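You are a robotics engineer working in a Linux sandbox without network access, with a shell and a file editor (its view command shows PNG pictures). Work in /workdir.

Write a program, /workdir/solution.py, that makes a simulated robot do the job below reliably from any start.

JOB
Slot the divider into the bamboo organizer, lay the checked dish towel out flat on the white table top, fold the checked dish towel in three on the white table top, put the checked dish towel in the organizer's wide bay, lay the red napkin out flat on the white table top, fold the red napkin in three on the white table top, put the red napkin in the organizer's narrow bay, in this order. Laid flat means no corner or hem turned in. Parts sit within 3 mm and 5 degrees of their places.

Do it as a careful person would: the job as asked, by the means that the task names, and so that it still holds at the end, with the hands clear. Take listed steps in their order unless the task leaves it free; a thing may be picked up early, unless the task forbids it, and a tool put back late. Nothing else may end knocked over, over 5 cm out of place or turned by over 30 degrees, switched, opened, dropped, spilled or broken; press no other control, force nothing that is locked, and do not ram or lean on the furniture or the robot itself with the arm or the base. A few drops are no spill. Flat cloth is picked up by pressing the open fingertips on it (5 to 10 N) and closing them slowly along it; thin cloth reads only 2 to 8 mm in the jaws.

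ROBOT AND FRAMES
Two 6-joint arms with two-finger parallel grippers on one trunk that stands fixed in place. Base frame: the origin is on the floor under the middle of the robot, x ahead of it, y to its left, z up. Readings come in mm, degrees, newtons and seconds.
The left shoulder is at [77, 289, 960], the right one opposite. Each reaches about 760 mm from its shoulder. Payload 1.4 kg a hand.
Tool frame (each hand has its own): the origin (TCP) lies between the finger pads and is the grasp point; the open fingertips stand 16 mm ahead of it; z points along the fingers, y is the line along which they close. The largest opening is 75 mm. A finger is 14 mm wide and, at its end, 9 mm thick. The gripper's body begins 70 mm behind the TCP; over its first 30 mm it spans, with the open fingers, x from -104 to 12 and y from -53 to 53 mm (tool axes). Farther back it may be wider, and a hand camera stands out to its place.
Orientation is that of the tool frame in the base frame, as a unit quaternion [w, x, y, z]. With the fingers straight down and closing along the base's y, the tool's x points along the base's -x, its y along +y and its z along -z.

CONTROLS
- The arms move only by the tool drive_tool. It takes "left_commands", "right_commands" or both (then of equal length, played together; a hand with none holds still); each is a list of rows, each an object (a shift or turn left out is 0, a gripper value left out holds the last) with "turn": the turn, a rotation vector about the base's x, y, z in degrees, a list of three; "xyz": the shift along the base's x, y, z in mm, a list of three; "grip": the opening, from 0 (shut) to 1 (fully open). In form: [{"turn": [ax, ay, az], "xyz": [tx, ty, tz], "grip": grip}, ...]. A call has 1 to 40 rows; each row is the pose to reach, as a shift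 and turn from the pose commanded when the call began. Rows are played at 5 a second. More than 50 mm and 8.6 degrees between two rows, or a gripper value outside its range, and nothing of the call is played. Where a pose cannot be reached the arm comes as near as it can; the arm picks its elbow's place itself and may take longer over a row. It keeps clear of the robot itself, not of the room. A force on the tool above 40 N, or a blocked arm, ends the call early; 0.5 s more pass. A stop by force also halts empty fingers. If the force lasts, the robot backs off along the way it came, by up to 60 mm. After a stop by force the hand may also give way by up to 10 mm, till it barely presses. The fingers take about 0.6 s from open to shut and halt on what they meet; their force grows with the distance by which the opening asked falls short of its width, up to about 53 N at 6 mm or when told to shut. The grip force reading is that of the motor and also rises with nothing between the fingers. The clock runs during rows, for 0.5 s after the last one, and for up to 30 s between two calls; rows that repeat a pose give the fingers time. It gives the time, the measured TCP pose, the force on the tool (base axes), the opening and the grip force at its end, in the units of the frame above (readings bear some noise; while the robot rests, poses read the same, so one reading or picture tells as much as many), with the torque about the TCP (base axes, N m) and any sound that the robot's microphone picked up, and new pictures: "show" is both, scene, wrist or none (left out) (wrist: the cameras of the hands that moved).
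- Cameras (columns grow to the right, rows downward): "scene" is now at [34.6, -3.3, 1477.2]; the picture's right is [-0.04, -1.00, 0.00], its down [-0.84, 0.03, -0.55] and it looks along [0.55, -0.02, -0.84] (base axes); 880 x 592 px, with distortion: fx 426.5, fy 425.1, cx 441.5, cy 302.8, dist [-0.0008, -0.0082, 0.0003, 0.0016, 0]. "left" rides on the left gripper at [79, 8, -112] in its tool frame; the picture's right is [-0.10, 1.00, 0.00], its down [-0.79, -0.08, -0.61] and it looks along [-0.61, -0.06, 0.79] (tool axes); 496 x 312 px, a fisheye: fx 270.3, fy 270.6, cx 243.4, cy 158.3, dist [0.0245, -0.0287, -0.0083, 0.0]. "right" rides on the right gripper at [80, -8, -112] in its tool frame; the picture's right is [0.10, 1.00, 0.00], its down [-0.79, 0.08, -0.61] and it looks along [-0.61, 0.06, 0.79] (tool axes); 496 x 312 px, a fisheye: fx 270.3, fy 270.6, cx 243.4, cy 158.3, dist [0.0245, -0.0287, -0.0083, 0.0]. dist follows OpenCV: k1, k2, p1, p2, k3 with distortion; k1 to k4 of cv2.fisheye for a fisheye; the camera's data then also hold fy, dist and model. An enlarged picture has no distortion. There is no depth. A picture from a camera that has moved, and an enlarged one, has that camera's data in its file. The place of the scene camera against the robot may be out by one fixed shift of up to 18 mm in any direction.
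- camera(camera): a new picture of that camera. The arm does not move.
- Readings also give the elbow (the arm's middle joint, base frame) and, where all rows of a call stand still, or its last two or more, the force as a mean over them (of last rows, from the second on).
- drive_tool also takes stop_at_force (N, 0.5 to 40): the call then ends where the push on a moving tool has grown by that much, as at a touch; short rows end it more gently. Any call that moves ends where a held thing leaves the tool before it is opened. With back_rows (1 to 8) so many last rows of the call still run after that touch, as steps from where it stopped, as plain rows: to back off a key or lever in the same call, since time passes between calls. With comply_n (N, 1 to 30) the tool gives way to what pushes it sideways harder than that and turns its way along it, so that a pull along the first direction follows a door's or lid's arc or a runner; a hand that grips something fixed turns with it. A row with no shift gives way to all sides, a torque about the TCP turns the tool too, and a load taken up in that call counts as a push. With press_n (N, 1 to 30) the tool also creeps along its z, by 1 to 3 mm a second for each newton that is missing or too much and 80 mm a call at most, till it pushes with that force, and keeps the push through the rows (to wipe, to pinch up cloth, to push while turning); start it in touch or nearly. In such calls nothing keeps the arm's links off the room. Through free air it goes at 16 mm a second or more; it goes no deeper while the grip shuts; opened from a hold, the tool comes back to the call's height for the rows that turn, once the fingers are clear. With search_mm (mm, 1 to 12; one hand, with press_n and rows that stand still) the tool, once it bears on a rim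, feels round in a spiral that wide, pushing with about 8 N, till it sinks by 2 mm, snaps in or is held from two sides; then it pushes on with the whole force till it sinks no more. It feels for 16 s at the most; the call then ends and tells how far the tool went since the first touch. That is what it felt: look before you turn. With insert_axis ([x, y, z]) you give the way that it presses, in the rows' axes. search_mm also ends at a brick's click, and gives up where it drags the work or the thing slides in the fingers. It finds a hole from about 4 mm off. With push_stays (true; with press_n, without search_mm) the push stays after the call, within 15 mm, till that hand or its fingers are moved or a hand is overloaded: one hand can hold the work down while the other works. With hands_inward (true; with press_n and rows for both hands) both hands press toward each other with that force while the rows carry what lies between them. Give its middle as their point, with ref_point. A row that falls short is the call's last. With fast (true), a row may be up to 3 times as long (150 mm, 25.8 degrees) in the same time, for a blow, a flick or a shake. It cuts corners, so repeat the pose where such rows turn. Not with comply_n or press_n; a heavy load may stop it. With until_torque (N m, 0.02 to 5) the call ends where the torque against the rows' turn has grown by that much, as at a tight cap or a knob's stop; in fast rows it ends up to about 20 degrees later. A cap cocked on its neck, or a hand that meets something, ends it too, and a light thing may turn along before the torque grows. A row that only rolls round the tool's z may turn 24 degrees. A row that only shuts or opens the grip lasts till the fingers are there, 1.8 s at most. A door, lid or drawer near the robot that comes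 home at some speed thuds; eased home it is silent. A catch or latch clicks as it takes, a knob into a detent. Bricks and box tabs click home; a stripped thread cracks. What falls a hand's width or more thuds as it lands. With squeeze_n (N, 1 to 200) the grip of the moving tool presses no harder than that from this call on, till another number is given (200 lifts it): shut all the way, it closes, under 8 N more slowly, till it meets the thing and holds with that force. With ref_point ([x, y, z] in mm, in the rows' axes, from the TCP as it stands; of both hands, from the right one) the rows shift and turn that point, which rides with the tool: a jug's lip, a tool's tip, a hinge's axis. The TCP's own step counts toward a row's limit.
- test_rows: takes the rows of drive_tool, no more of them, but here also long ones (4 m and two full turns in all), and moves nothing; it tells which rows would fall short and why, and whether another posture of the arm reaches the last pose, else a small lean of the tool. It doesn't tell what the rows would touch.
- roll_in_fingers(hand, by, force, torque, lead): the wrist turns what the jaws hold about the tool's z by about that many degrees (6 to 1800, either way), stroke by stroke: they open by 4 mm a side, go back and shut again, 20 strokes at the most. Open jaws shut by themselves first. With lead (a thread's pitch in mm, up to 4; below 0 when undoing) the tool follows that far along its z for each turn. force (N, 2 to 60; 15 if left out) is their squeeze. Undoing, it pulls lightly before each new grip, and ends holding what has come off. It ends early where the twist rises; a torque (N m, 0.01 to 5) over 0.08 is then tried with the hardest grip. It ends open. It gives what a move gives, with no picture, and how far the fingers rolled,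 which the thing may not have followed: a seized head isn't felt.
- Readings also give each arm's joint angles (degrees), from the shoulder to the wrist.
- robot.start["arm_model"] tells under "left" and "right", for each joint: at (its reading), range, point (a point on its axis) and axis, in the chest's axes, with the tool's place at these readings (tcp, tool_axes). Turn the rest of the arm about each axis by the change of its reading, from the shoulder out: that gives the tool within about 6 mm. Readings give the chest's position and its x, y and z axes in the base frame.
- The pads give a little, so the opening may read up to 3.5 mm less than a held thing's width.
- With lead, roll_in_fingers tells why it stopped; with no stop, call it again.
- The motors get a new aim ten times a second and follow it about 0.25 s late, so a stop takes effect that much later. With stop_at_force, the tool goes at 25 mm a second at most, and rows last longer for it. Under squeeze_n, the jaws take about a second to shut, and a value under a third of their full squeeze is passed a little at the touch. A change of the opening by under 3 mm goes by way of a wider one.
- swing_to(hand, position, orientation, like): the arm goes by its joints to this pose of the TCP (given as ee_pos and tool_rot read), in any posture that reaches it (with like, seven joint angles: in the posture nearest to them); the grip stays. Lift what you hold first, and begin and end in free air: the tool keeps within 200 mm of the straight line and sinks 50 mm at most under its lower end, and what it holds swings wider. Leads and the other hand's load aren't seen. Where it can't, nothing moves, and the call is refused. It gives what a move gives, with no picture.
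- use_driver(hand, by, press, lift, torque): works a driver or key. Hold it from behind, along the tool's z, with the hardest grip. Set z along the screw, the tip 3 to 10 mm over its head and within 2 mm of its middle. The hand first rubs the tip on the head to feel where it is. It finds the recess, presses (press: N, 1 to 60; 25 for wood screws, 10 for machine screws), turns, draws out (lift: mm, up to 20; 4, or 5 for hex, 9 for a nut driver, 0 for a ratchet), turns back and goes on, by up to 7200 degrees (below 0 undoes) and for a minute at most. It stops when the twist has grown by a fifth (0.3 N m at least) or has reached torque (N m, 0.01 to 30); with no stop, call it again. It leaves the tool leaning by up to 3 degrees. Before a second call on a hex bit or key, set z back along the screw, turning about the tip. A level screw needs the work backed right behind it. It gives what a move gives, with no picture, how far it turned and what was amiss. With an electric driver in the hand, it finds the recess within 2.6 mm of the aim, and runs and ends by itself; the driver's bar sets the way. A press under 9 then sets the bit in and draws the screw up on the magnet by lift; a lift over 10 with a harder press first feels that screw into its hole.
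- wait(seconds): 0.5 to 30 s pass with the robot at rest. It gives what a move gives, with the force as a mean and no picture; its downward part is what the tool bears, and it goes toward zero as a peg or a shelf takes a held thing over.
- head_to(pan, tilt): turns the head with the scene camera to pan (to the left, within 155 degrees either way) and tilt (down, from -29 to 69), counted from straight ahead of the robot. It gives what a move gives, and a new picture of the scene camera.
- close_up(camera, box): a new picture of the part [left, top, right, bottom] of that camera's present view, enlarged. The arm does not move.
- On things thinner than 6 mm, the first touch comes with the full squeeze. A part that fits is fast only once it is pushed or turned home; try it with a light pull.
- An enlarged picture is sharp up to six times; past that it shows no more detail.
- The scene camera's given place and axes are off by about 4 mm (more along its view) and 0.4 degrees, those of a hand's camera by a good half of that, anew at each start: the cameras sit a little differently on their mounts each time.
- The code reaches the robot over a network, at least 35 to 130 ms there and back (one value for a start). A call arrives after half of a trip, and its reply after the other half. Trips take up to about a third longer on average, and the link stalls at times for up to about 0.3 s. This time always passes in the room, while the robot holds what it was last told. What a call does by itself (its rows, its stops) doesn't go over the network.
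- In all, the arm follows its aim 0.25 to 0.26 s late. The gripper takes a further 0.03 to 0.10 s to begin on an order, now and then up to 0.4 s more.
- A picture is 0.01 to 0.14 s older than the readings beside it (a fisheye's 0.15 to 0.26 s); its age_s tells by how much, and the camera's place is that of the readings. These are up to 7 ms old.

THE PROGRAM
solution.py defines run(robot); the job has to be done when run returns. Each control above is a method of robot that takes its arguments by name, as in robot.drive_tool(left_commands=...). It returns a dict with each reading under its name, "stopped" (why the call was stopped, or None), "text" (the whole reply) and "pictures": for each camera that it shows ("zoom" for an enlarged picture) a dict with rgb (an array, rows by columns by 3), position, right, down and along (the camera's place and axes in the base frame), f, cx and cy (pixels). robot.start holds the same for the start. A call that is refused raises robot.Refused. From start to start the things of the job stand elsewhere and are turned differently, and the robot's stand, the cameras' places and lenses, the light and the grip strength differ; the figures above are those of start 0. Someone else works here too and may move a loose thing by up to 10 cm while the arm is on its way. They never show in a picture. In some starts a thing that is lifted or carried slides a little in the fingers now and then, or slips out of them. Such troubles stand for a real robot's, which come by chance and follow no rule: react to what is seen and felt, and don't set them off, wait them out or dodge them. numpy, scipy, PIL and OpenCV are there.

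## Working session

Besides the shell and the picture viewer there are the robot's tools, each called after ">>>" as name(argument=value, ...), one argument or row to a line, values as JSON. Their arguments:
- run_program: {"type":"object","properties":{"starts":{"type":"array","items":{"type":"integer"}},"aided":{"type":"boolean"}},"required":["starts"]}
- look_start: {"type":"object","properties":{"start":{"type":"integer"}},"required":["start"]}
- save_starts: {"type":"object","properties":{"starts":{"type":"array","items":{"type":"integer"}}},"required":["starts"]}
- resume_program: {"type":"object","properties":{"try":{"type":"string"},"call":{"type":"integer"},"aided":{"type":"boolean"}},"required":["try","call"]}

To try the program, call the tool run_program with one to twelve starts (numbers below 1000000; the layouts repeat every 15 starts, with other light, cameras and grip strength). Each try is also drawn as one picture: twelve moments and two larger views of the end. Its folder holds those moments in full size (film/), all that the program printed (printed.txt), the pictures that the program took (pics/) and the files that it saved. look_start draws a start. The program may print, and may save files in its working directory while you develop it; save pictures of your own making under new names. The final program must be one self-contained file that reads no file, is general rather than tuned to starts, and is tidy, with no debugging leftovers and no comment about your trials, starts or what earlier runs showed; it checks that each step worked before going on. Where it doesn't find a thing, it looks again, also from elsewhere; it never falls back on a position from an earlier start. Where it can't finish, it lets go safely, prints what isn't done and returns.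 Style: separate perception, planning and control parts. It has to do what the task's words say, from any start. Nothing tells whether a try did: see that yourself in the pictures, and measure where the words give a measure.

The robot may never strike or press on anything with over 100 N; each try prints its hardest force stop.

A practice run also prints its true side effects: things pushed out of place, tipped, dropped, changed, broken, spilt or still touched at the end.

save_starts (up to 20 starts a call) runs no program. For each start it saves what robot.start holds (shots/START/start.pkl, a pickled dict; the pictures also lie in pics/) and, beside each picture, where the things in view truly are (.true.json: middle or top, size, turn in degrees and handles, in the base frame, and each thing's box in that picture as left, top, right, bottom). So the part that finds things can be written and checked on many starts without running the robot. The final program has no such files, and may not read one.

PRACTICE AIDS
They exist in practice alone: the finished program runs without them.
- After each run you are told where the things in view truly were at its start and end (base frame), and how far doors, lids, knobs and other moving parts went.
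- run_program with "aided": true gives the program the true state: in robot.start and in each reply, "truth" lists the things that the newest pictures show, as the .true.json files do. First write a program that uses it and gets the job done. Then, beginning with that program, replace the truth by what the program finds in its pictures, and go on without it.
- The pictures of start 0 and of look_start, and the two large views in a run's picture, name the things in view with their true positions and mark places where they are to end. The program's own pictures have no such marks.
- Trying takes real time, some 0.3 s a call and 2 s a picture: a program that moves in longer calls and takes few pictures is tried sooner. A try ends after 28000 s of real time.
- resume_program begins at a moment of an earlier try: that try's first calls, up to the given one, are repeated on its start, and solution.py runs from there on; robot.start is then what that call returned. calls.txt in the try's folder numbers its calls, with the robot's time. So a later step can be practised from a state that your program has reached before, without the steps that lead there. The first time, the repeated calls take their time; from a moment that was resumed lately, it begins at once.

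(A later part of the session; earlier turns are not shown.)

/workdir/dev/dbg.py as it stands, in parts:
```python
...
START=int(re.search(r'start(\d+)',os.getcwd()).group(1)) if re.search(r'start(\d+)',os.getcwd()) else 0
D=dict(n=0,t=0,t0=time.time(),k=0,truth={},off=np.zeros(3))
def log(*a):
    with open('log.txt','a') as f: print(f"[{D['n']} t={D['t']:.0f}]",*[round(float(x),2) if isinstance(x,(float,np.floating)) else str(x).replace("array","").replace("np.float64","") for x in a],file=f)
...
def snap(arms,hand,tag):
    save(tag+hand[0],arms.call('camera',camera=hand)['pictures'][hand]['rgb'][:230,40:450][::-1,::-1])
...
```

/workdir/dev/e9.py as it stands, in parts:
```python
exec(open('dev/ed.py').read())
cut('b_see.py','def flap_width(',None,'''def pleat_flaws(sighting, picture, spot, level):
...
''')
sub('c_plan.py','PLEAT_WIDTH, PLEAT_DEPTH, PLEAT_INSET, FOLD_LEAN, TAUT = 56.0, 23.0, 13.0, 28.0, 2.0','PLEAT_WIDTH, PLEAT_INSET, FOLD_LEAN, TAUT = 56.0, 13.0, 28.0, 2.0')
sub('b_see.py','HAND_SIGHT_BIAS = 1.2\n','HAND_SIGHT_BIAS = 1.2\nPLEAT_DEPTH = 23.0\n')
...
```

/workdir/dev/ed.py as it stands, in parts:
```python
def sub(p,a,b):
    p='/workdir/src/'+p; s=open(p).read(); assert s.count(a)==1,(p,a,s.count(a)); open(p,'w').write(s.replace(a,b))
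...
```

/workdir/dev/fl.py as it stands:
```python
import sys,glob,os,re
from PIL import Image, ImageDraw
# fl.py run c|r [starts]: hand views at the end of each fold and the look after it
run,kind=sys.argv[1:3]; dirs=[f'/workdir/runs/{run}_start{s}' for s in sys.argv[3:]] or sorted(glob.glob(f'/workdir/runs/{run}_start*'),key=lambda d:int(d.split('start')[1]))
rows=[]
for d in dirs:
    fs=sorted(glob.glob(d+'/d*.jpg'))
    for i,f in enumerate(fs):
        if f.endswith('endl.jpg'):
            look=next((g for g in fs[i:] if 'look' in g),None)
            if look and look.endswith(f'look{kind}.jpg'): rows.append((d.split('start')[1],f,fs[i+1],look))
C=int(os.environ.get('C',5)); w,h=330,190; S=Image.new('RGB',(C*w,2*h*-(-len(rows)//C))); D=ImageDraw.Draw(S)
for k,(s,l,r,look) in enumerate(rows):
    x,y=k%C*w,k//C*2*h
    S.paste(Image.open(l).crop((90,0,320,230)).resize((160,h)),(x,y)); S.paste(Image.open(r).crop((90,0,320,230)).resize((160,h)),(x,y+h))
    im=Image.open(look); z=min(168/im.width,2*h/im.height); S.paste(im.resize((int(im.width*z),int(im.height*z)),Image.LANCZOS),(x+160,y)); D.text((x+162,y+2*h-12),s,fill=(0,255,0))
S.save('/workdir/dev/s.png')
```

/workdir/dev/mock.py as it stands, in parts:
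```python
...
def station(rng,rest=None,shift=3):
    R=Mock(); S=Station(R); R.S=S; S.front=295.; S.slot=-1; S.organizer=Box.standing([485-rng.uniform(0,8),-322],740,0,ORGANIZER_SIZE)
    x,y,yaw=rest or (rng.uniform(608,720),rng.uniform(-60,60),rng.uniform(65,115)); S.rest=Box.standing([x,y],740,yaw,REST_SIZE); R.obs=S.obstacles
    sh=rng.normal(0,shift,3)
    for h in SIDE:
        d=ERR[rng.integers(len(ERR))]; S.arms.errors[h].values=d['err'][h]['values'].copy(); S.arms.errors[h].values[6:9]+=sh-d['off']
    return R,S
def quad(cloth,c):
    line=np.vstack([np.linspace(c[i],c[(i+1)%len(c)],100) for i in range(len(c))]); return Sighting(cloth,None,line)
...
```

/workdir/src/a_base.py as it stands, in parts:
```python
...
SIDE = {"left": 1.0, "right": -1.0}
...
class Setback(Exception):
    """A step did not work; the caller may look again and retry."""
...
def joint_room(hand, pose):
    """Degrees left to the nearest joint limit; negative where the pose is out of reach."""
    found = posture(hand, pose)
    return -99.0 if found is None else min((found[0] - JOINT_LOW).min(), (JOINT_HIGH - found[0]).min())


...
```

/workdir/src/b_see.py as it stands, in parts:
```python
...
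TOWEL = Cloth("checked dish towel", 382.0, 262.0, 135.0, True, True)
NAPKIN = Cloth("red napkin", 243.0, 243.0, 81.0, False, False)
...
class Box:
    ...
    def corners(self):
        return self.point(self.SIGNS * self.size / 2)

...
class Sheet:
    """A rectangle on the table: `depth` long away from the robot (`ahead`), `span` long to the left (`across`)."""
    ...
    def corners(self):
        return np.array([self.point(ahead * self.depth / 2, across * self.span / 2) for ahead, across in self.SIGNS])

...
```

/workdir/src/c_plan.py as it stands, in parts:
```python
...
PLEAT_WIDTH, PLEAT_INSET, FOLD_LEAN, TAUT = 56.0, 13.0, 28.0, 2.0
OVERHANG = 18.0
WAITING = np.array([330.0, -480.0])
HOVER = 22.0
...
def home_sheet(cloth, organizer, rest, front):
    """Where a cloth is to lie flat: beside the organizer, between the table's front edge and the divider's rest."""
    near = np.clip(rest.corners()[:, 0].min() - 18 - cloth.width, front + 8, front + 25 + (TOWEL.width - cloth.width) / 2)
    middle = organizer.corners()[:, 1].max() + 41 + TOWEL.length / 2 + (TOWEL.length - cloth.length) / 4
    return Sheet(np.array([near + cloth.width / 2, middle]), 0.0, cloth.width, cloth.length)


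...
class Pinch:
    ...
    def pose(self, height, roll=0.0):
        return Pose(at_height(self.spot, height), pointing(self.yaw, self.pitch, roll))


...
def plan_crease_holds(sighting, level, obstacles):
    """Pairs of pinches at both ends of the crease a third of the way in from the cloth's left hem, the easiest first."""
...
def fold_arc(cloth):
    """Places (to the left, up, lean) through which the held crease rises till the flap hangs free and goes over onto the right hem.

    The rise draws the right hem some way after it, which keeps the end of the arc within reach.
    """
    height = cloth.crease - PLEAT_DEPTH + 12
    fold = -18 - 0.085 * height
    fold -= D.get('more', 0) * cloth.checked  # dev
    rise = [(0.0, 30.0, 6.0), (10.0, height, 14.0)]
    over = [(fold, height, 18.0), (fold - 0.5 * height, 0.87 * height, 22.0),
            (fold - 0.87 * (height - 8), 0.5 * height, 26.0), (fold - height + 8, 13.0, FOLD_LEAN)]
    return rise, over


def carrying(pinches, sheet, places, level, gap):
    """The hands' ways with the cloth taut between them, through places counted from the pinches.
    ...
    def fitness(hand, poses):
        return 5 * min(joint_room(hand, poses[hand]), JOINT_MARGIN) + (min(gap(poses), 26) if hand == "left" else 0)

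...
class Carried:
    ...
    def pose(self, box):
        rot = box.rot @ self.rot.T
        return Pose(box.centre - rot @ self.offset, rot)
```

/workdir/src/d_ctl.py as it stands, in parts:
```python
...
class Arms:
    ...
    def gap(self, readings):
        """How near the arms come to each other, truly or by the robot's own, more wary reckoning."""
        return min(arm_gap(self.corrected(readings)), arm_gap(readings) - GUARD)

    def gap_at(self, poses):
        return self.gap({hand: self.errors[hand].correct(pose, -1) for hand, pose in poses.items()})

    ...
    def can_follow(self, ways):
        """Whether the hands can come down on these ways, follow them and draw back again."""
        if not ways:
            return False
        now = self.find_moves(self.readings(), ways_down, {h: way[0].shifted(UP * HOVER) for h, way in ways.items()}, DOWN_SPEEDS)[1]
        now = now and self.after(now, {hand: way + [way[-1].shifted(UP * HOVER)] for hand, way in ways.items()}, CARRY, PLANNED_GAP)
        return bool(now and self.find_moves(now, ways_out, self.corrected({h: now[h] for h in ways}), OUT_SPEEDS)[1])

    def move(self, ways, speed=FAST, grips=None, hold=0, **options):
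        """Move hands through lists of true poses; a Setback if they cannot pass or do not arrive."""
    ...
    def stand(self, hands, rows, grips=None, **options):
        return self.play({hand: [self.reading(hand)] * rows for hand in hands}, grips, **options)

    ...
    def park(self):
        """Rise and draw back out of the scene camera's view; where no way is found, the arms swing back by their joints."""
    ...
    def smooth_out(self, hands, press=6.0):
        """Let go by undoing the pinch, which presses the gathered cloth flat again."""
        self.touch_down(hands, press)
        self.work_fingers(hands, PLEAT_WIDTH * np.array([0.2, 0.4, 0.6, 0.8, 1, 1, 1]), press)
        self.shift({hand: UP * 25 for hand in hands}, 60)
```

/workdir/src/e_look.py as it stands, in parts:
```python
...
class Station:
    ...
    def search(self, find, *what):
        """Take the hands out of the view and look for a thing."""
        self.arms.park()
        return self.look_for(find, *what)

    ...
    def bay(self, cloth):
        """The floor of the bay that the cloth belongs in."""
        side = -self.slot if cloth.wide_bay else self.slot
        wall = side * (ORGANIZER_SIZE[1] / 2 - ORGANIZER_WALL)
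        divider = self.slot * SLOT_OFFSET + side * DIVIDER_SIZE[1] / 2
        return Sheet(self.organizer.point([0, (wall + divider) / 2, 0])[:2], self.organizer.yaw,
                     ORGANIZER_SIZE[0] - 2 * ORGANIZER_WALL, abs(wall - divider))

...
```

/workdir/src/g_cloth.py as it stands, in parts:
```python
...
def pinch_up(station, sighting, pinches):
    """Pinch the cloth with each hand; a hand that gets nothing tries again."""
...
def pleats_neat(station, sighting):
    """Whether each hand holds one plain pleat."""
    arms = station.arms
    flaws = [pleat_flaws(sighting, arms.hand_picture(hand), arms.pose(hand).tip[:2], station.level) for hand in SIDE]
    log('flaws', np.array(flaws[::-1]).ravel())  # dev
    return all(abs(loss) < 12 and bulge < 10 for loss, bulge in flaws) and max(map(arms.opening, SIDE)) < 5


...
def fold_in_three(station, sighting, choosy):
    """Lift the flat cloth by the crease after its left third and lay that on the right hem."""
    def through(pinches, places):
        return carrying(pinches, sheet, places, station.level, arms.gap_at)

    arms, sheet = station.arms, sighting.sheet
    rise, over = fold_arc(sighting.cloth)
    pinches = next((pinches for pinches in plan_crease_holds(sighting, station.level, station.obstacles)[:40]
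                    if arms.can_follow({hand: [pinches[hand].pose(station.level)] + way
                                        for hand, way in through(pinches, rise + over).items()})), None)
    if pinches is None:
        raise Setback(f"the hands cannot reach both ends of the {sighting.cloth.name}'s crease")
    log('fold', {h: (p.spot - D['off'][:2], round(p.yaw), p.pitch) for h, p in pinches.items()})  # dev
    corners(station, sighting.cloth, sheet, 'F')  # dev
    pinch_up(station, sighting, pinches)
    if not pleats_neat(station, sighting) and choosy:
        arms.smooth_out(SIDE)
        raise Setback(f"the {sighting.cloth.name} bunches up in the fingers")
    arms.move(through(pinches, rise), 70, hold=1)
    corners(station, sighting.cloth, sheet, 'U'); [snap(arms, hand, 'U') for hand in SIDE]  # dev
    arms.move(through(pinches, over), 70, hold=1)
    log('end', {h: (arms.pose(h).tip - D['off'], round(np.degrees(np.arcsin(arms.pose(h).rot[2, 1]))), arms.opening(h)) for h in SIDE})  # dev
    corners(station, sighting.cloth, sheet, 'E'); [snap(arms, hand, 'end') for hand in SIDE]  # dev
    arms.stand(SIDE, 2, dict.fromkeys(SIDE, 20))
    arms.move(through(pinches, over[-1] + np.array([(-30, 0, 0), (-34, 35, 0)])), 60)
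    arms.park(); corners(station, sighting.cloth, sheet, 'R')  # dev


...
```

View /workdir/dev/s.png

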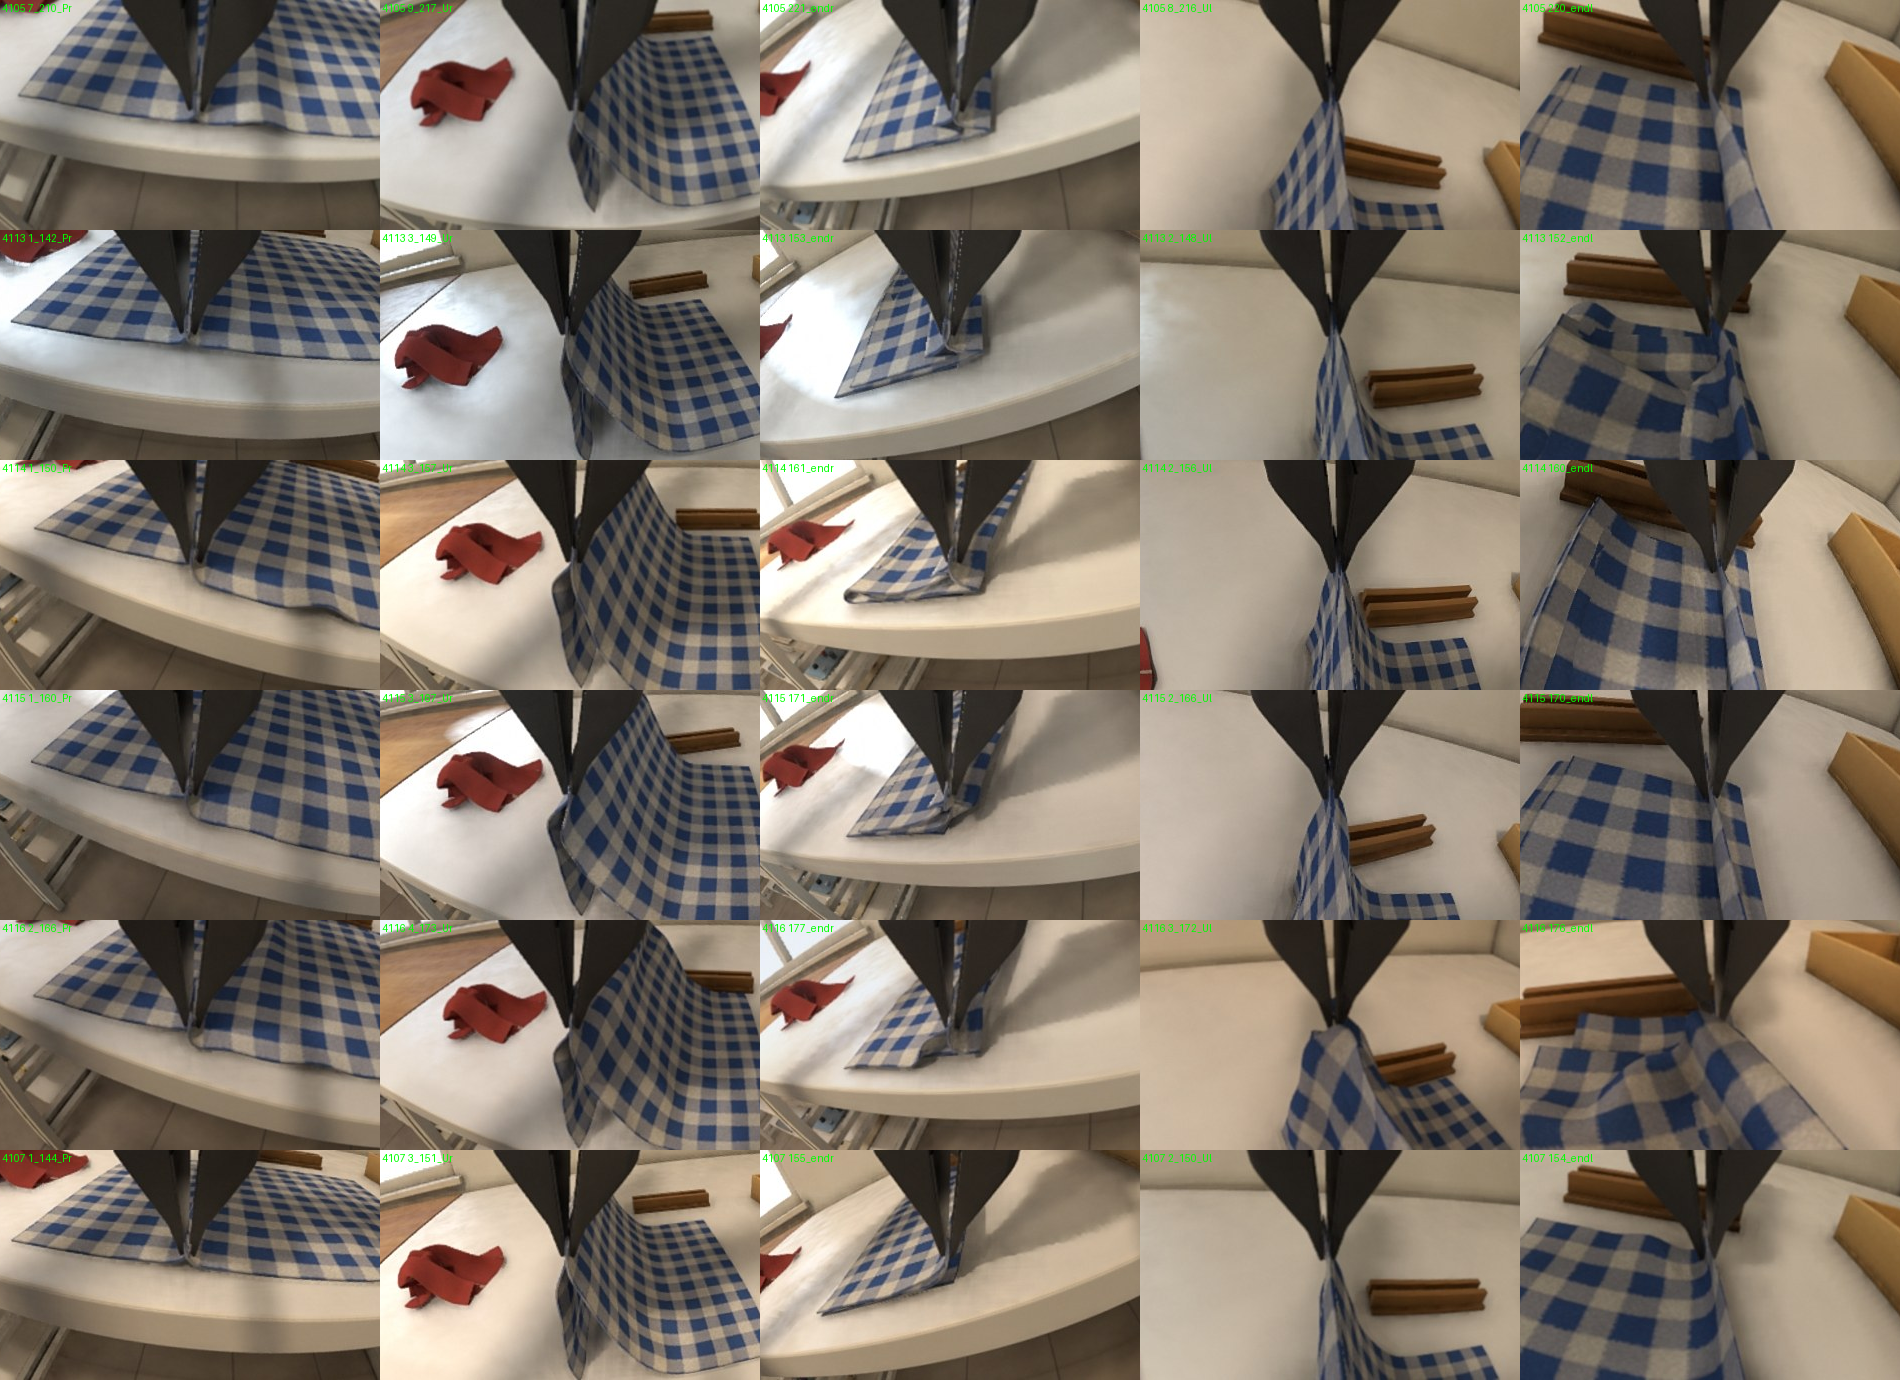

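```bash
cd /workdir; python3 - <<'E'
import glob,re,json
for run in ('064','065'):
  for d in sorted(glob.glob(f'runs/{run}_start*')):
    R={}
    for l in open(d+'/log.txt'):
        m=re.search(r'\] C (.) (.) (\{.*)',l)
        if m and m[1]=='c':
            R[m[2]]=json.loads(m[3])
            if m[2]=='R':
                def o(c):
                    c=sorted(c); n,f=sorted(c[:2],key=lambda p:-p[1]),sorted(c[2:],key=lambda p:-p[1]); return n[0][1],n[1][1],f[0][1],f[1][1]
                U,E,Z=R['U'],R['E'],R['R']
                print(d[-14:], 'Uroll',U['roll'][::-1],'z',U['tips'][1][2],U['tips'][0][2],'hem',o(U['c'])[1],'| Eroll',E['roll'][::-1],'tips',E['tips'][1],E['tips'][0],o(E['c']),'top',E['top'],'| R',o(Z['c']),'w',o(Z['c'])[0]-o(Z['c'])[1])
E
```

```text
/064_start4020 Uroll [13.2, -12.4] z 124 120 hem -160 | Eroll [27.3, 0.9] tips [-114, -147, 16] [124, -148, 15] (-43, -145, -71, -185) top 34.0 | R (-44, -172, -95, -221) w 128
/064_start4020 Uroll [13.6, -9.4] z 126 121 hem -161 | Eroll [27.3, -2.5] tips [-115, -150, 15] [125, -151, 17] (-44, -155, -47, -154) top 33.0 | R (-42, -176, -58, -187) w 134
/064_start4081 Uroll [13.5, -3.3] z 124 125 hem -157 | Eroll [28.2, -11.8] tips [-116, -149, 15] [127, -150, 18] (-33, -156, -49, -166) top 34.0 | R (-33, -168, -54, -185) w 135
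/064_start4084 Uroll [13.9, -18.3] z 126 121 hem -156 | Eroll [28.3, -14.0] tips [-115, -150, 14] [125, -156, 20] (-47, -157, -68, -171) top 37.0 | R (-47, -177, -90, -232) w 130
/064_start4084 Uroll [13.6, -12.1] z 123 119 hem -156 | Eroll [28.3, 1.1] tips [-116, -149, 16] [123, -151, 14] (-53, -157, -68, -168) top 33.0 | R (-54, -176, -67, -165) w 122
/064_start4086 Uroll [13.5, -15.6] z 122 122 hem -160 | Eroll [27.5, 0.3] tips [-115, -149, 17] [124, -156, 16] (-39, -155, -62, -191) top 37.0 | R (-40, -173, -80, -209) w 133
/064_start4088 Uroll [13.8, -15.6] z 124 120 hem -152 | Eroll [28.2, 2.1] tips [-112, -141, 17] [123, -147, 16] (-31, -147, -66, -182) top 35.0 | R (-33, -166, -76, -207) w 133
/064_start4088 Uroll [13.6, -15.5] z 125 120 hem -152 | Eroll [28.1, 2.2] tips [-114, -149, 18] [123, -151, 17] (-35, -153, -71, -190) top 36.0 | R (-36, -171, -76, -209) w 135
/064_start4089 Uroll [13.2, -12.4] z 121 122 hem -161 | Eroll [28.2, -15.9] tips [-117, -150, 16] [124, -149, 13] (-42, -158, -73, -190) top 35.0 | R (-38, -171, -105, -231) w 133
/064_start4090 Uroll [13.7, -6.6] z 126 122 hem -162 | Eroll [27.6, -17.4] tips [-118, -150, 15] [128, -154, 19] (-40, -157, -62, -179) top 35.0 | R (-37, -170, -80, -202) w 133
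/064_start4095 Uroll [13.4, -12.8] z 126 119 hem -156 | Eroll [27.2, -2.6] tips [-117, -150, 16] [124, -155, 17] (-56, -164, -55, -159) top 33.0 | R (-56, -205, -58, -188) w 149
/064_start4099 Uroll [13.6, -3.0] z 124 123 hem -159 | Eroll [28.5, -11.5] tips [-119, -151, 16] [129, -154, 17] (-43, -160, -50, -157) top 33.0 | R (-41, -175, -64, -197) w 134
/064_start4101 Uroll [12.8, -1.1] z 122 121 hem -156 | Eroll [28.8, -2.6] tips [-115, -148, 18] [125, -154, 20] (-44, -158, -53, -175) top 35.0 | R (-42, -175, -64, -191) w 133
/064_start4103 Uroll [12.3, -13.4] z 112 125 hem -166 | Eroll [28.1, -27.3] tips [-114, -149, 16] [125, -156, 19] (-49, -168, -60, -183) top 36.0 | R (-46, -178, -82, -210) w 132
/064_start4104 Uroll [12.5, -11.6] z 122 121 hem -156 | Eroll [29.6, -27.3] tips [-113, -150, 17] [126, -154, 16] (-43, -157, -58, -180) top 37.0 | R (-42, -174, -74, -196) w 132
/065_start4105 Uroll [13.6, -22.0] z 124 122 hem -161 | Eroll [28.3, -19.2] tips [-118, -161, 16] [122, -164, 17] (-62, -177, -75, -184) top 35.0 | R (-58, -210, -99, -238) w 152
/065_start4106 Uroll [13.5, -5.9] z 123 120 hem -163 | Eroll [27.9, -11.9] tips [-118, -150, 15] [128, -156, 18] (-35, -159, -51, -168) top 31.0 | R (-35, -168, -74, -202) w 133
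/065_start4107 Uroll [13.7, -6.9] z 123 123 hem -155 | Eroll [28.3, -14.5] tips [-117, -161, 15] [126, -164, 15] (-43, -167, -59, -168) top 30.0 | R (-43, -180, -65, -197) w 137
/065_start4108 Uroll [14.2, -12.6] z 124 123 hem -156 | Eroll [27.9, -14.5] tips [-116, -153, 15] [127, -157, 20] (-42, -159, -56, -176) top 36.0 | R (-41, -174, -75, -206) w 133
/065_start4109 Uroll [13.7, -16.3] z 121 120 hem -164 | Eroll [28.1, -16.8] tips [-115, -161, 17] [127, -162, 19] (-53, -171, -71, -195) top 35.0 | R (-52, -185, -79, -207) w 133
/065_start4110 Uroll [13.1, -19.6] z 124 121 hem -164 | Eroll [28.1, -17.2] tips [-117, -153, 15] [127, -157, 17] (-45, -161, -61, -183) top 34.0 | R (-44, -177, -63, -195) w 133
/065_start4111 Uroll [13.4, -18.7] z 124 121 hem -157 | Eroll [27.8, -5.3] tips [-118, -162, 15] [126, -162, 16] (-47, -167, -56, -166) top 31.0 | R (-47, -182, -56, -188) w 135
/065_start4112 Uroll [13.7, -0.7] z 123 120 hem -157 | Eroll [28.1, -13.8] tips [-118, -150, 14] [123, -152, 15] (-35, -156, -72, -188) top 34.0 | R (-33, -165, -100, -226) w 132
/065_start4113 Uroll [13.6, -9.6] z 122 123 hem -162 | Eroll [27.6, -13.5] tips [-115, -158, 18] [124, -162, 16] (-63, -175, -74, -179) top 36.0 | R (-71, -224, -74, -213) w 153
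/065_start4114 Uroll [12.8, -11.4] z 124 123 hem -156 | Eroll [27.4, -26.0] tips [-116, -151, 17] [120, -156, 13] (-59, -167, -73, -174) top 35.0 | R (-55, -198, -95, -226) w 143
/065_start4115 Uroll [13.4, -18.0] z 121 122 hem -152 | Eroll [29.1, -18.6] tips [-115, -158, 18] [122, -163, 14] (-58, -167, -73, -184) top 36.0 | R (-53, -204, -89, -232) w 151
/065_start4116 Uroll [12.9, -6.7] z 124 120 hem -160 | Eroll [28.2, -5.2] tips [-114, -150, 16] [124, -157, 17] (-53, -164, -84, -178) top 35.0 | R (-59, -190, -57, -192) w 131
```

```bash
cd /workdir; cat > dev/er.py <<'E'
import glob,re,json,sys
def o(c):
    c=sorted(c); n,f=sorted(c[:2],key=lambda p:-p[1]),sorted(c[2:],key=lambda p:-p[1]); return n[0][1],n[1][1],f[0][1],f[1][1]
for run in sys.argv[2:]:
  for d in sorted(glob.glob(f'runs/{run}_start*')):
    R={}
    for l in open(d+'/log.txt'):
        m=re.search(r'\] C (.) (.) (\{.*)',l)
        if m and m[1]==sys.argv[1]:
            R[m[2]]=json.loads(m[3])
            if m[2]=='R':
                U,E,Z=R['U'],R['E'],R['R']
                print(d[-4:], 'Uroll',U['roll'][::-1],'z',U['tips'][1][2],U['tips'][0][2],'hem',o(U['c'])[1::2],'| Eroll',E['roll'][::-1],'tips',E['tips'][1][1:],E['tips'][0][1:],o(E['c']),'top',E['top'],'| R',o(Z['c']),Z['top'])
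E
python3 dev/er.py r 064 065; python3 dev/fl.py 065 r; cat > dev/m8.py <<'E'
exec(open('dev/mock.py').read())
rng=np.random.default_rng(1)
R,S=station(rng,(680,0,90),0)
for h in SIDE: S.arms.errors[h].values[:]=0
for cloth in (TOWEL,NAPKIN):
  for dy in (0,40,80,120) if cloth is NAPKIN else (0,20):
    home=S.home(cloth); sh=Sheet(home.centre+[0,dy],0,cloth.width,cloth.length); s=quad(cloth,sh.corners())
    p=plan_crease_holds(s,740,S.obstacles)[0]; rise,over=fold_arc(cloth); w=carrying(p,sh,rise+over,740,S.arms.gap_at)
    print(cloth.name,sh.centre,{h:(q.spot.astype(int),int(q.yaw),int(q.pitch)) for h,q in p.items()})
    for a,b in zip(w['left'],w['right']): print('   L',a.tip,round(np.degrees(np.arcsin(a.rot[2,1]))),round(joint_room('left',a)),'R',round(np.degrees(np.arcsin(b.rot[2,1]))),round(joint_room('right',b)),'gap',round(S.arms.gap_at({'left':a,'right':b})))
E
python3 dev/m8.py
```

```text
4020 Uroll [13.3, 1.9] z 74 76 hem (-98, -98) | Eroll [28.0, 1.2] tips [-81, 15] [-82, 13] (-24, -104, -22, -104) top 28.0 | R (-25, -106, -24, -104) 4.0
4088 Uroll [13.3, 2.2] z 76 76 hem (-90, -97) | Eroll [28.0, 3.3] tips [-80, 15] [-81, 12] (-21, -101, -23, -103) top 31.0 | R (-22, -104, -23, -104) 5.0
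4095 Uroll [13.1, 2.0] z 75 75 hem (-98, -108) | Eroll [27.9, 3.1] tips [-82, 16] [-85, 16] (-23, -101, -33, -114) top 31.0 | R (-23, -106, -33, -114) 6.0
4095 Uroll [13.4, -4.5] z 77 77 hem (-97, -104) | Eroll [28.6, -8.8] tips [-81, 16] [-85, 17] (-23, -85, -62, -124) top 37.0 | R (-21, -102, -76, -158) 20.0
4099 Uroll [13.2, -0.3] z 76 76 hem (-99, -100) | Eroll [28.4, -1.7] tips [-81, 16] [-77, 16] (-24, -101, -27, -113) top 32.0 | R (-25, -106, -31, -111) 4.0
4099 Uroll [13.5, 5.1] z 78 75 hem (-94, -104) | Eroll [28.7, -1.6] tips [-84, 17] [-83, 16] (-22, -94, -43, -103) top 33.0 | R (-22, -111, -43, -119) 22.0
4101 Uroll [13.8, 2.2] z 75 76 hem (-88, -104) | Eroll [27.4, 3.9] tips [-80, 17] [-84, 16] (-18, -98, -31, -112) top 33.0 | R (-18, -100, -31, -112) 4.0
4101 Uroll [13.4, -3.9] z 77 74 hem (-89, -101) | Eroll [28.5, -8.5] tips [-80, 16] [-86, 19] (-21, -87, -39, -98) top 35.0 | R (-21, -106, -38, -119) 21.0
4103 Uroll [13.2, 1.9] z 76 75 hem (-94, -112) | Eroll [28.4, 0.4] tips [-79, 16] [-84, 16] (-19, -99, -35, -117) top 32.0 | R (-22, -104, -37, -117) 5.0
4104 Uroll [13.2, 2.5] z 74 74 hem (-96, -98) | Eroll [27.3, 4.6] tips [-81, 18] [-83, 14] (-21, -100, -26, -107) top 35.0 | R (-21, -102, -41, -122) 4.0
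4104 Uroll [12.9, 5.9] z 75 75 hem (-96, -98) | Eroll [28.1, 1.4] tips [-81, 16] [-83, 14] (-22, -104, -23, -103) top 32.0 | R (-23, -104, -23, -105) 5.0
4105 Uroll [13.1, 5.0] z 67 68 hem (-108, -121) | Eroll [28.3, 13.4] tips [-82, 17] [-88, 15] (-27, -103, -43, -157) top 32.0 | R (-22, -102, -64, -184) 29.0
4105 Uroll [13.2, 10.4] z 68 67 hem (-104, -114) | Eroll [28.5, 11.2] tips [-82, 15] [-86, 17] (-27, -107, -37, -119) top 30.0 | R (-28, -108, -38, -119) 6.0
4106 Uroll [12.5, 11.1] z 66 67 hem (-108, -107) | Eroll [28.6, 8.3] tips [-84, 16] [-86, 15] (-25, -107, -28, -109) top 30.0 | R (-45, -126, -26, -105) 4.0
4107 Uroll [12.8, -16.1] z 68 69 hem (-104, -111) | Eroll [28.6, -2.3] tips [-80, 14] [-89, 19] (-21, -100, -46, -140) top 35.0 | R (-37, -119, -51, -140) 22.0
4108 Uroll [13.2, -3.8] z 67 70 hem (-100, -108) | Eroll [28.3, -4.8] tips [-80, 17] [-89, 16] (-19, -99, -35, -114) top 32.0 | R (-20, -102, -35, -116) 5.0
4109 Uroll [13.1, -25.3] z 66 68 hem (-107, -116) | Eroll [28.5, -13.9] tips [-83, 15] [-89, 16] (-27, -107, -36, -144) top 32.0 | R (-28, -110, -53, -144) 22.0
4110 Uroll [13.3, -19.5] z 68 67 hem (-97, -109) | Eroll [28.4, -8.5] tips [-81, 17] [-88, 16] (-21, -98, -39, -139) top 34.0 | R (-21, -103, -51, -140) 21.0
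4111 Uroll [12.7, -6.9] z 68 69 hem (-96, -108) | Eroll [28.6, -1.7] tips [-80, 16] [-88, 16] (-17, -96, -33, -113) top 32.0 | R (-18, -100, -33, -114) 5.0
4112 Uroll [13.2, -19.1] z 68 67 hem (-101, -110) | Eroll [28.4, -8.5] tips [-83, 15] [-90, 15] (-24, -101, -36, -148) top 33.0 | R (-24, -106, -50, -149) 22.0
4113 Uroll [12.7, -6.5] z 67 68 hem (-102, -110) | Eroll [28.6, -2.2] tips [-83, 14] [-91, 18] (-22, -103, -34, -116) top 34.0 | R (-42, -123, -38, -116) 8.0
4114 Uroll [13.1, 10.7] z 67 66 hem (-97, -110) | Eroll [28.5, 10.9] tips [-82, 16] [-85, 16] (-19, -97, -31, -112) top 31.0 | R (-19, -101, -31, -112) 4.0
4115 Uroll [12.9, -15.7] z 65 68 hem (-103, -108) | Eroll [28.6, -0.2] tips [-79, 15] [-88, 16] (-19, -98, -29, -114) top 31.0 | R (-40, -121, -31, -110) 5.0
4116 Uroll [13.7, -3.6] z 68 68 hem (-108, -112) | Eroll [28.4, -7.7] tips [-86, 17] [-87, 15] (-31, -111, -38, -117) top 31.0 | R (-31, -114, -38, -118) 7.0
checked dish towel [451.  59.] {'left': (array([571, 114]), 0, 26), 'right': (array([336, 114]), 0, 26)}
   L [574. 115. 770.] 6 34 R 6 54 gap 36
   L [574. 125. 864.] -7 35 R 14 49 gap 28
   L [574.   86.5 864. ] -3 23 R 18 59 gap 33
   L [574.   24.5 847.9] -8 14 R 22 55 gap 40
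   L [574.  -14.5 802. ] -13 16 R 26 41 gap 44
   L [574.  -29.5 753. ] -11 10 R 28 35 gap 44
checked dish towel [451.  79.] {'left': (array([571, 134]), 0, 26), 'right': (array([336, 134]), 0, 26)}
   L [574. 135. 770.] 6 38 R 6 50 gap 36
   L [574. 145. 864.] -7 38 R 14 46 gap 27
   L [574.  106.5 864. ] -3 28 R 18 57 gap 31
   L [574.   44.5 847.9] -2 11 R 22 59 gap 38
   L [574.    5.5 802. ] -7 13 R 26 44 gap 41
   L [574.   -9.5 753. ] -8 14 R 28 38 gap 42
red napkin [451.   93.8] {'left': (array([562, 134]), 0, 26), 'right': (array([345, 134]), 0, 32)}
   L [564.5 134.2 770. ] 6 42 R 6 53 gap 30
   L [564.5 144.2 810. ] 11 37 R 14 59 gap 29
   L [564.5 110.3 810. ] 12 27 R 18 60 gap 28
   L [564.5  75.3 800.9] 13 14 R 22 59 gap 28
   L [564.5  56.4 775. ] 11 12 R 26 50 gap 27
   L [564.5  48.3 753. ] 10 12 R 28 46 gap 27
red napkin [451.  133.8] {'left': (array([562, 174]), 0, 26), 'right': (array([345, 174]), 0, 32)}
   L [564.5 174.2 770. ] 6 49 R 6 37 gap 30
   L [564.5 184.2 810. ] 14 43 R 14 45 gap 28
   L [564.5 150.3 810. ] 15 35 R 18 58 gap 28
   L [564.5 115.3 800.9] 16 26 R 22 59 gap 28
   L [564.5  96.4 775. ] 20 15 R 26 59 gap 28
   L [564.5  88.3 753. ] 19 15 R 28 55 gap 28
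red napkin [451.  173.8] {'left': (array([562, 214]), 0, 26), 'right': (array([345, 214]), 14, 38)}
   L [564.5 214.2 770. ] 6 53 R 6 38 gap 33
   L [564.5 224.2 810. ] 11 50 R 14 45 gap 27
   L [564.5 190.3 810. ] 18 41 R 17 63 gap 28
   L [564.5 155.3 800.9] 22 31 R 21 69 gap 33
   L [564.5 136.4 775. ] 26 23 R 25 60 gap 33
   L [564.5 128.3 753. ] 28 19 R 27 56 gap 33
red napkin [451.  213.8] {'left': (array([562, 254]), 0, 20), 'right': (array([345, 254]), 29, 38)}
   L [564.5 254.2 770. ] 6 45 R 5 29 gap 30
   L [564.5 264.2 810. ] -7 44 R 12 38 gap 28
   L [564.5 230.3 810. ] 12 37 R 16 57 gap 27
   L [564.5 195.3 800.9] 22 26 R 19 73 gap 27
   L [564.5 176.4 775. ] 26 19 R 22 59 gap 36
   L [564.5 168.3 753. ] 28 14 R 24 51 gap 36
```

View /workdir/dev/s.png

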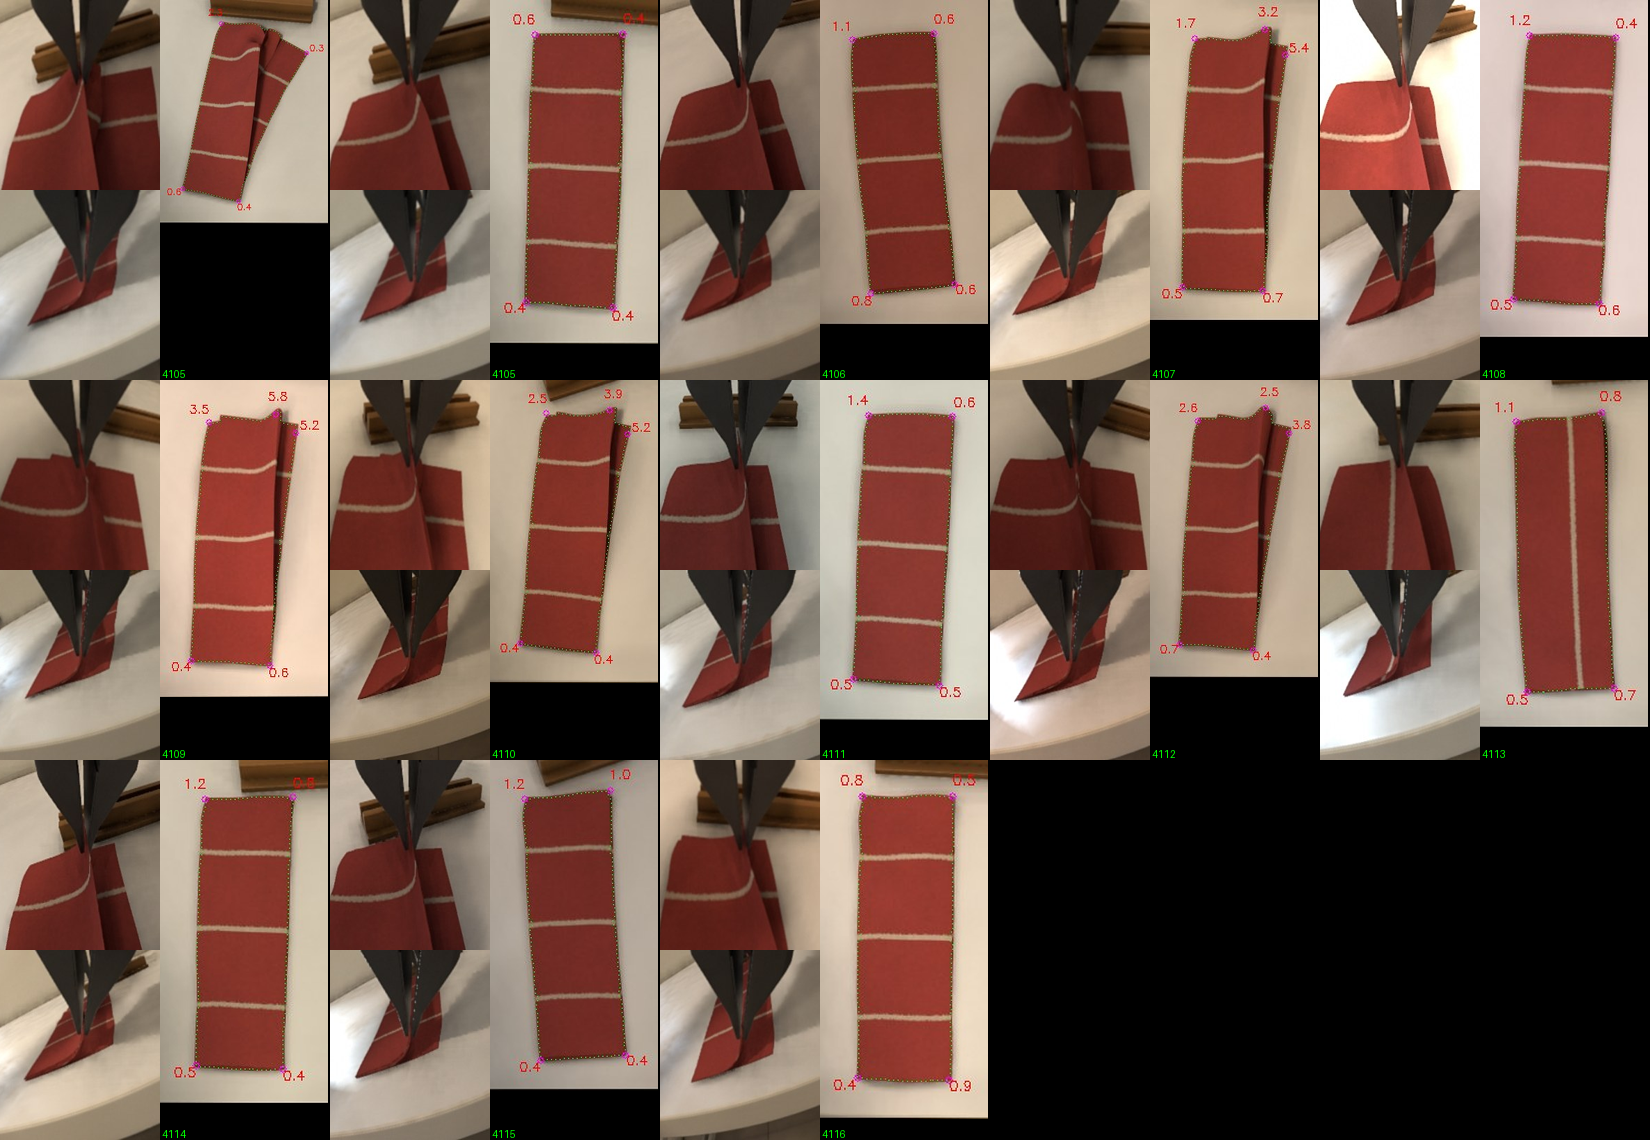

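```bash
cd /workdir; cp -r src dev/src_065; python3 - <<'E'
exec(open('dev/ed.py').read())
sub('c_plan.py',"    fold -= D.get('more', 0) * cloth.checked  # dev\n","")
sub('c_plan.py','(min(gap(poses), 26) if hand == "left" else 0)','(min(gap(poses), CARRYING_GAP) if hand == "left" else 0)')
sub('c_plan.py','OVERHANG = 18.0\n','CARRYING_GAP = 17.0\nOVERHANG = 18.0\n')
sub('c_plan.py',"    return Sheet(np.array([near + cloth.width / 2, middle]), 0.0","    middle += D.get('dy', 0) * (not cloth.checked)  # dev\n    return Sheet(np.array([near + cloth.width / 2, middle]), 0.0")
E
cat > dev/y20.py <<'E'
ARCS={'c':{'A':[(-28.5,124,18),(-90.5,108,22),(-129,62,26),(-144.5,13,28)],
           'B':[(-25,113,18),(-82,100,22),(-124,58,26),(-143,13,28)],
           'C':[(-22,104,18),(-76,94,22),(-120,56,26),(-142,13,28)],
           'D':[(-20,113,26),(-82,100,32),(-124,58,36),(-143,13,36)]},
      'r':{'A':[(-24,70,18),(-59,61,22),(-78,35,26),(-86,13,28)],
           'B':[(-18,60,18),(-52,53,22),(-74,32,26),(-84,13,28)],
           'C':[(-24,78,18),(-63,68,22),(-82,39,26),(-88,13,28)],
           'D':[(-18,66,28),(-55,58,32),(-76,34,34),(-85,13,34)]}}
def fold_in_three(station, sighting, choosy):
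    def through(pinches, places):
        return carrying(pinches, sheet, places, station.level, arms.gap_at)
    arms, sheet = station.arms, sighting.sheet; cloth=sighting.cloth
    rise, over = fold_arc(sighting.cloth)
    pinches = next((pinches for pinches in plan_crease_holds(sighting, station.level, station.obstacles)[:40]
                    if arms.can_follow({hand: [pinches[hand].pose(station.level)] + way
                                        for hand, way in through(pinches, rise + over).items()})), None)
    if pinches is None:
        raise Setback("cannot reach")
    log('fold', {h: (p.spot - D['off'][:2], round(p.yaw), p.pitch) for h, p in pinches.items()})
    corners(station, cloth, sheet, 'F')
    pinch_up(station, sighting, pinches)
    if not pleats_neat(station, sighting) and choosy:
        arms.smooth_out(SIDE)
        raise Setback("bunches")
    arms.move(through(pinches, rise), 70, hold=1)
    names=list(np.random.default_rng(START+D['n']).permutation(list('ABCD')))+list(np.random.default_rng(START).permutation(list('ABCD')))
    for k,name in enumerate(names):
        over=ARCS[cloth.name[0]][name]; log('variant',cloth.name[0],name)
        corners(station, cloth, sheet, 'U')
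        arms.move(through(pinches, over), 70, hold=1)
        corners(station, cloth, sheet, 'E')
        if k<4: [snap(arms, hand, 'e'+name) for hand in SIDE]
        if k<len(names)-1: arms.move(through(pinches, over[-2::-1]+rise[1:]), 90, hold=1)
    [snap(arms, hand, 'end') for hand in SIDE]
    arms.stand(SIDE, 2, dict.fromkeys(SIDE, 20))
    arms.move(through(pinches, over[-1] + np.array([(-30, 0, 0), (-34, 35, 0)])), 60)
    arms.park(); corners(station, cloth, sheet, 'R')
_run=run
_put=put_away
def put_away(S,cloth,done):
    _put(S,cloth,done); corners(S,cloth,S.bay(cloth),'B')
@guarded
def run(robot):
    D['dy']=40*(START%2)
    _run(robot)
E
dev/mk.sh dbg.py y20.py
cat > dev/ev.py <<'E'
import glob,re,json,sys,collections
def o(c):
    c=sorted(c); n,f=sorted(c[:2],key=lambda p:-p[1]),sorted(c[2:],key=lambda p:-p[1]); return n[0][1],n[1][1],f[0][1],f[1][1]
for kind in sys.argv[2]:
  T=collections.defaultdict(list)
  for d in sorted(glob.glob(f'runs/{sys.argv[1]}_start*')):
    R={}; v=None
    for l in open(d+'/log.txt'):
        if ' fold {' in l: n=[int(float(x)) for x in re.findall(r'-?\d+\.?\d*',l.split('fold')[1])]; p=f"x{n[4]} {n[6]:3d}/{n[7]} {n[2]:3d}/{n[3]}"
        m=re.search(r'variant (.) (\S+)',l)
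        if m: v=m[2]
        m=re.search(r'\] C (.) (.) (\{.*)',l)
        if m and m[1]==kind:
            R[m[2]]=json.loads(m[3])
            if m[2]=='E':
                U,E=R['U'],R['E']; c=o(E['c']); tn,tf=E['tips'][1][1],E['tips'][0][1]
                T[d[-4:],p].append((v,f"{c[0]-tn:3d}/{tn-c[1]:2d} {c[2]-tf:3d}/{tf-c[3]:2d} L{E['roll'][0]:3.0f}"))
            if m[2]=='R': c=o(R['R']['c']); T[d[-4:],p].append(('~',f"w{c[0]-c[1]} {c[2]-c[3]} top{R['R']['top']:.0f} last {v}"))
  for k,L in T.items():
    print(*k,*[s for v,s in L if v=='~'])
    L=sorted((x for x in L if x[0]!='~'),key=lambda x:x[0]); 
    for j in (0,1): print('     ',' | '.join(v+' '+s for v,s in L[j::2]))
E
```

```text
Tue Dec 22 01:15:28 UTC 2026
```

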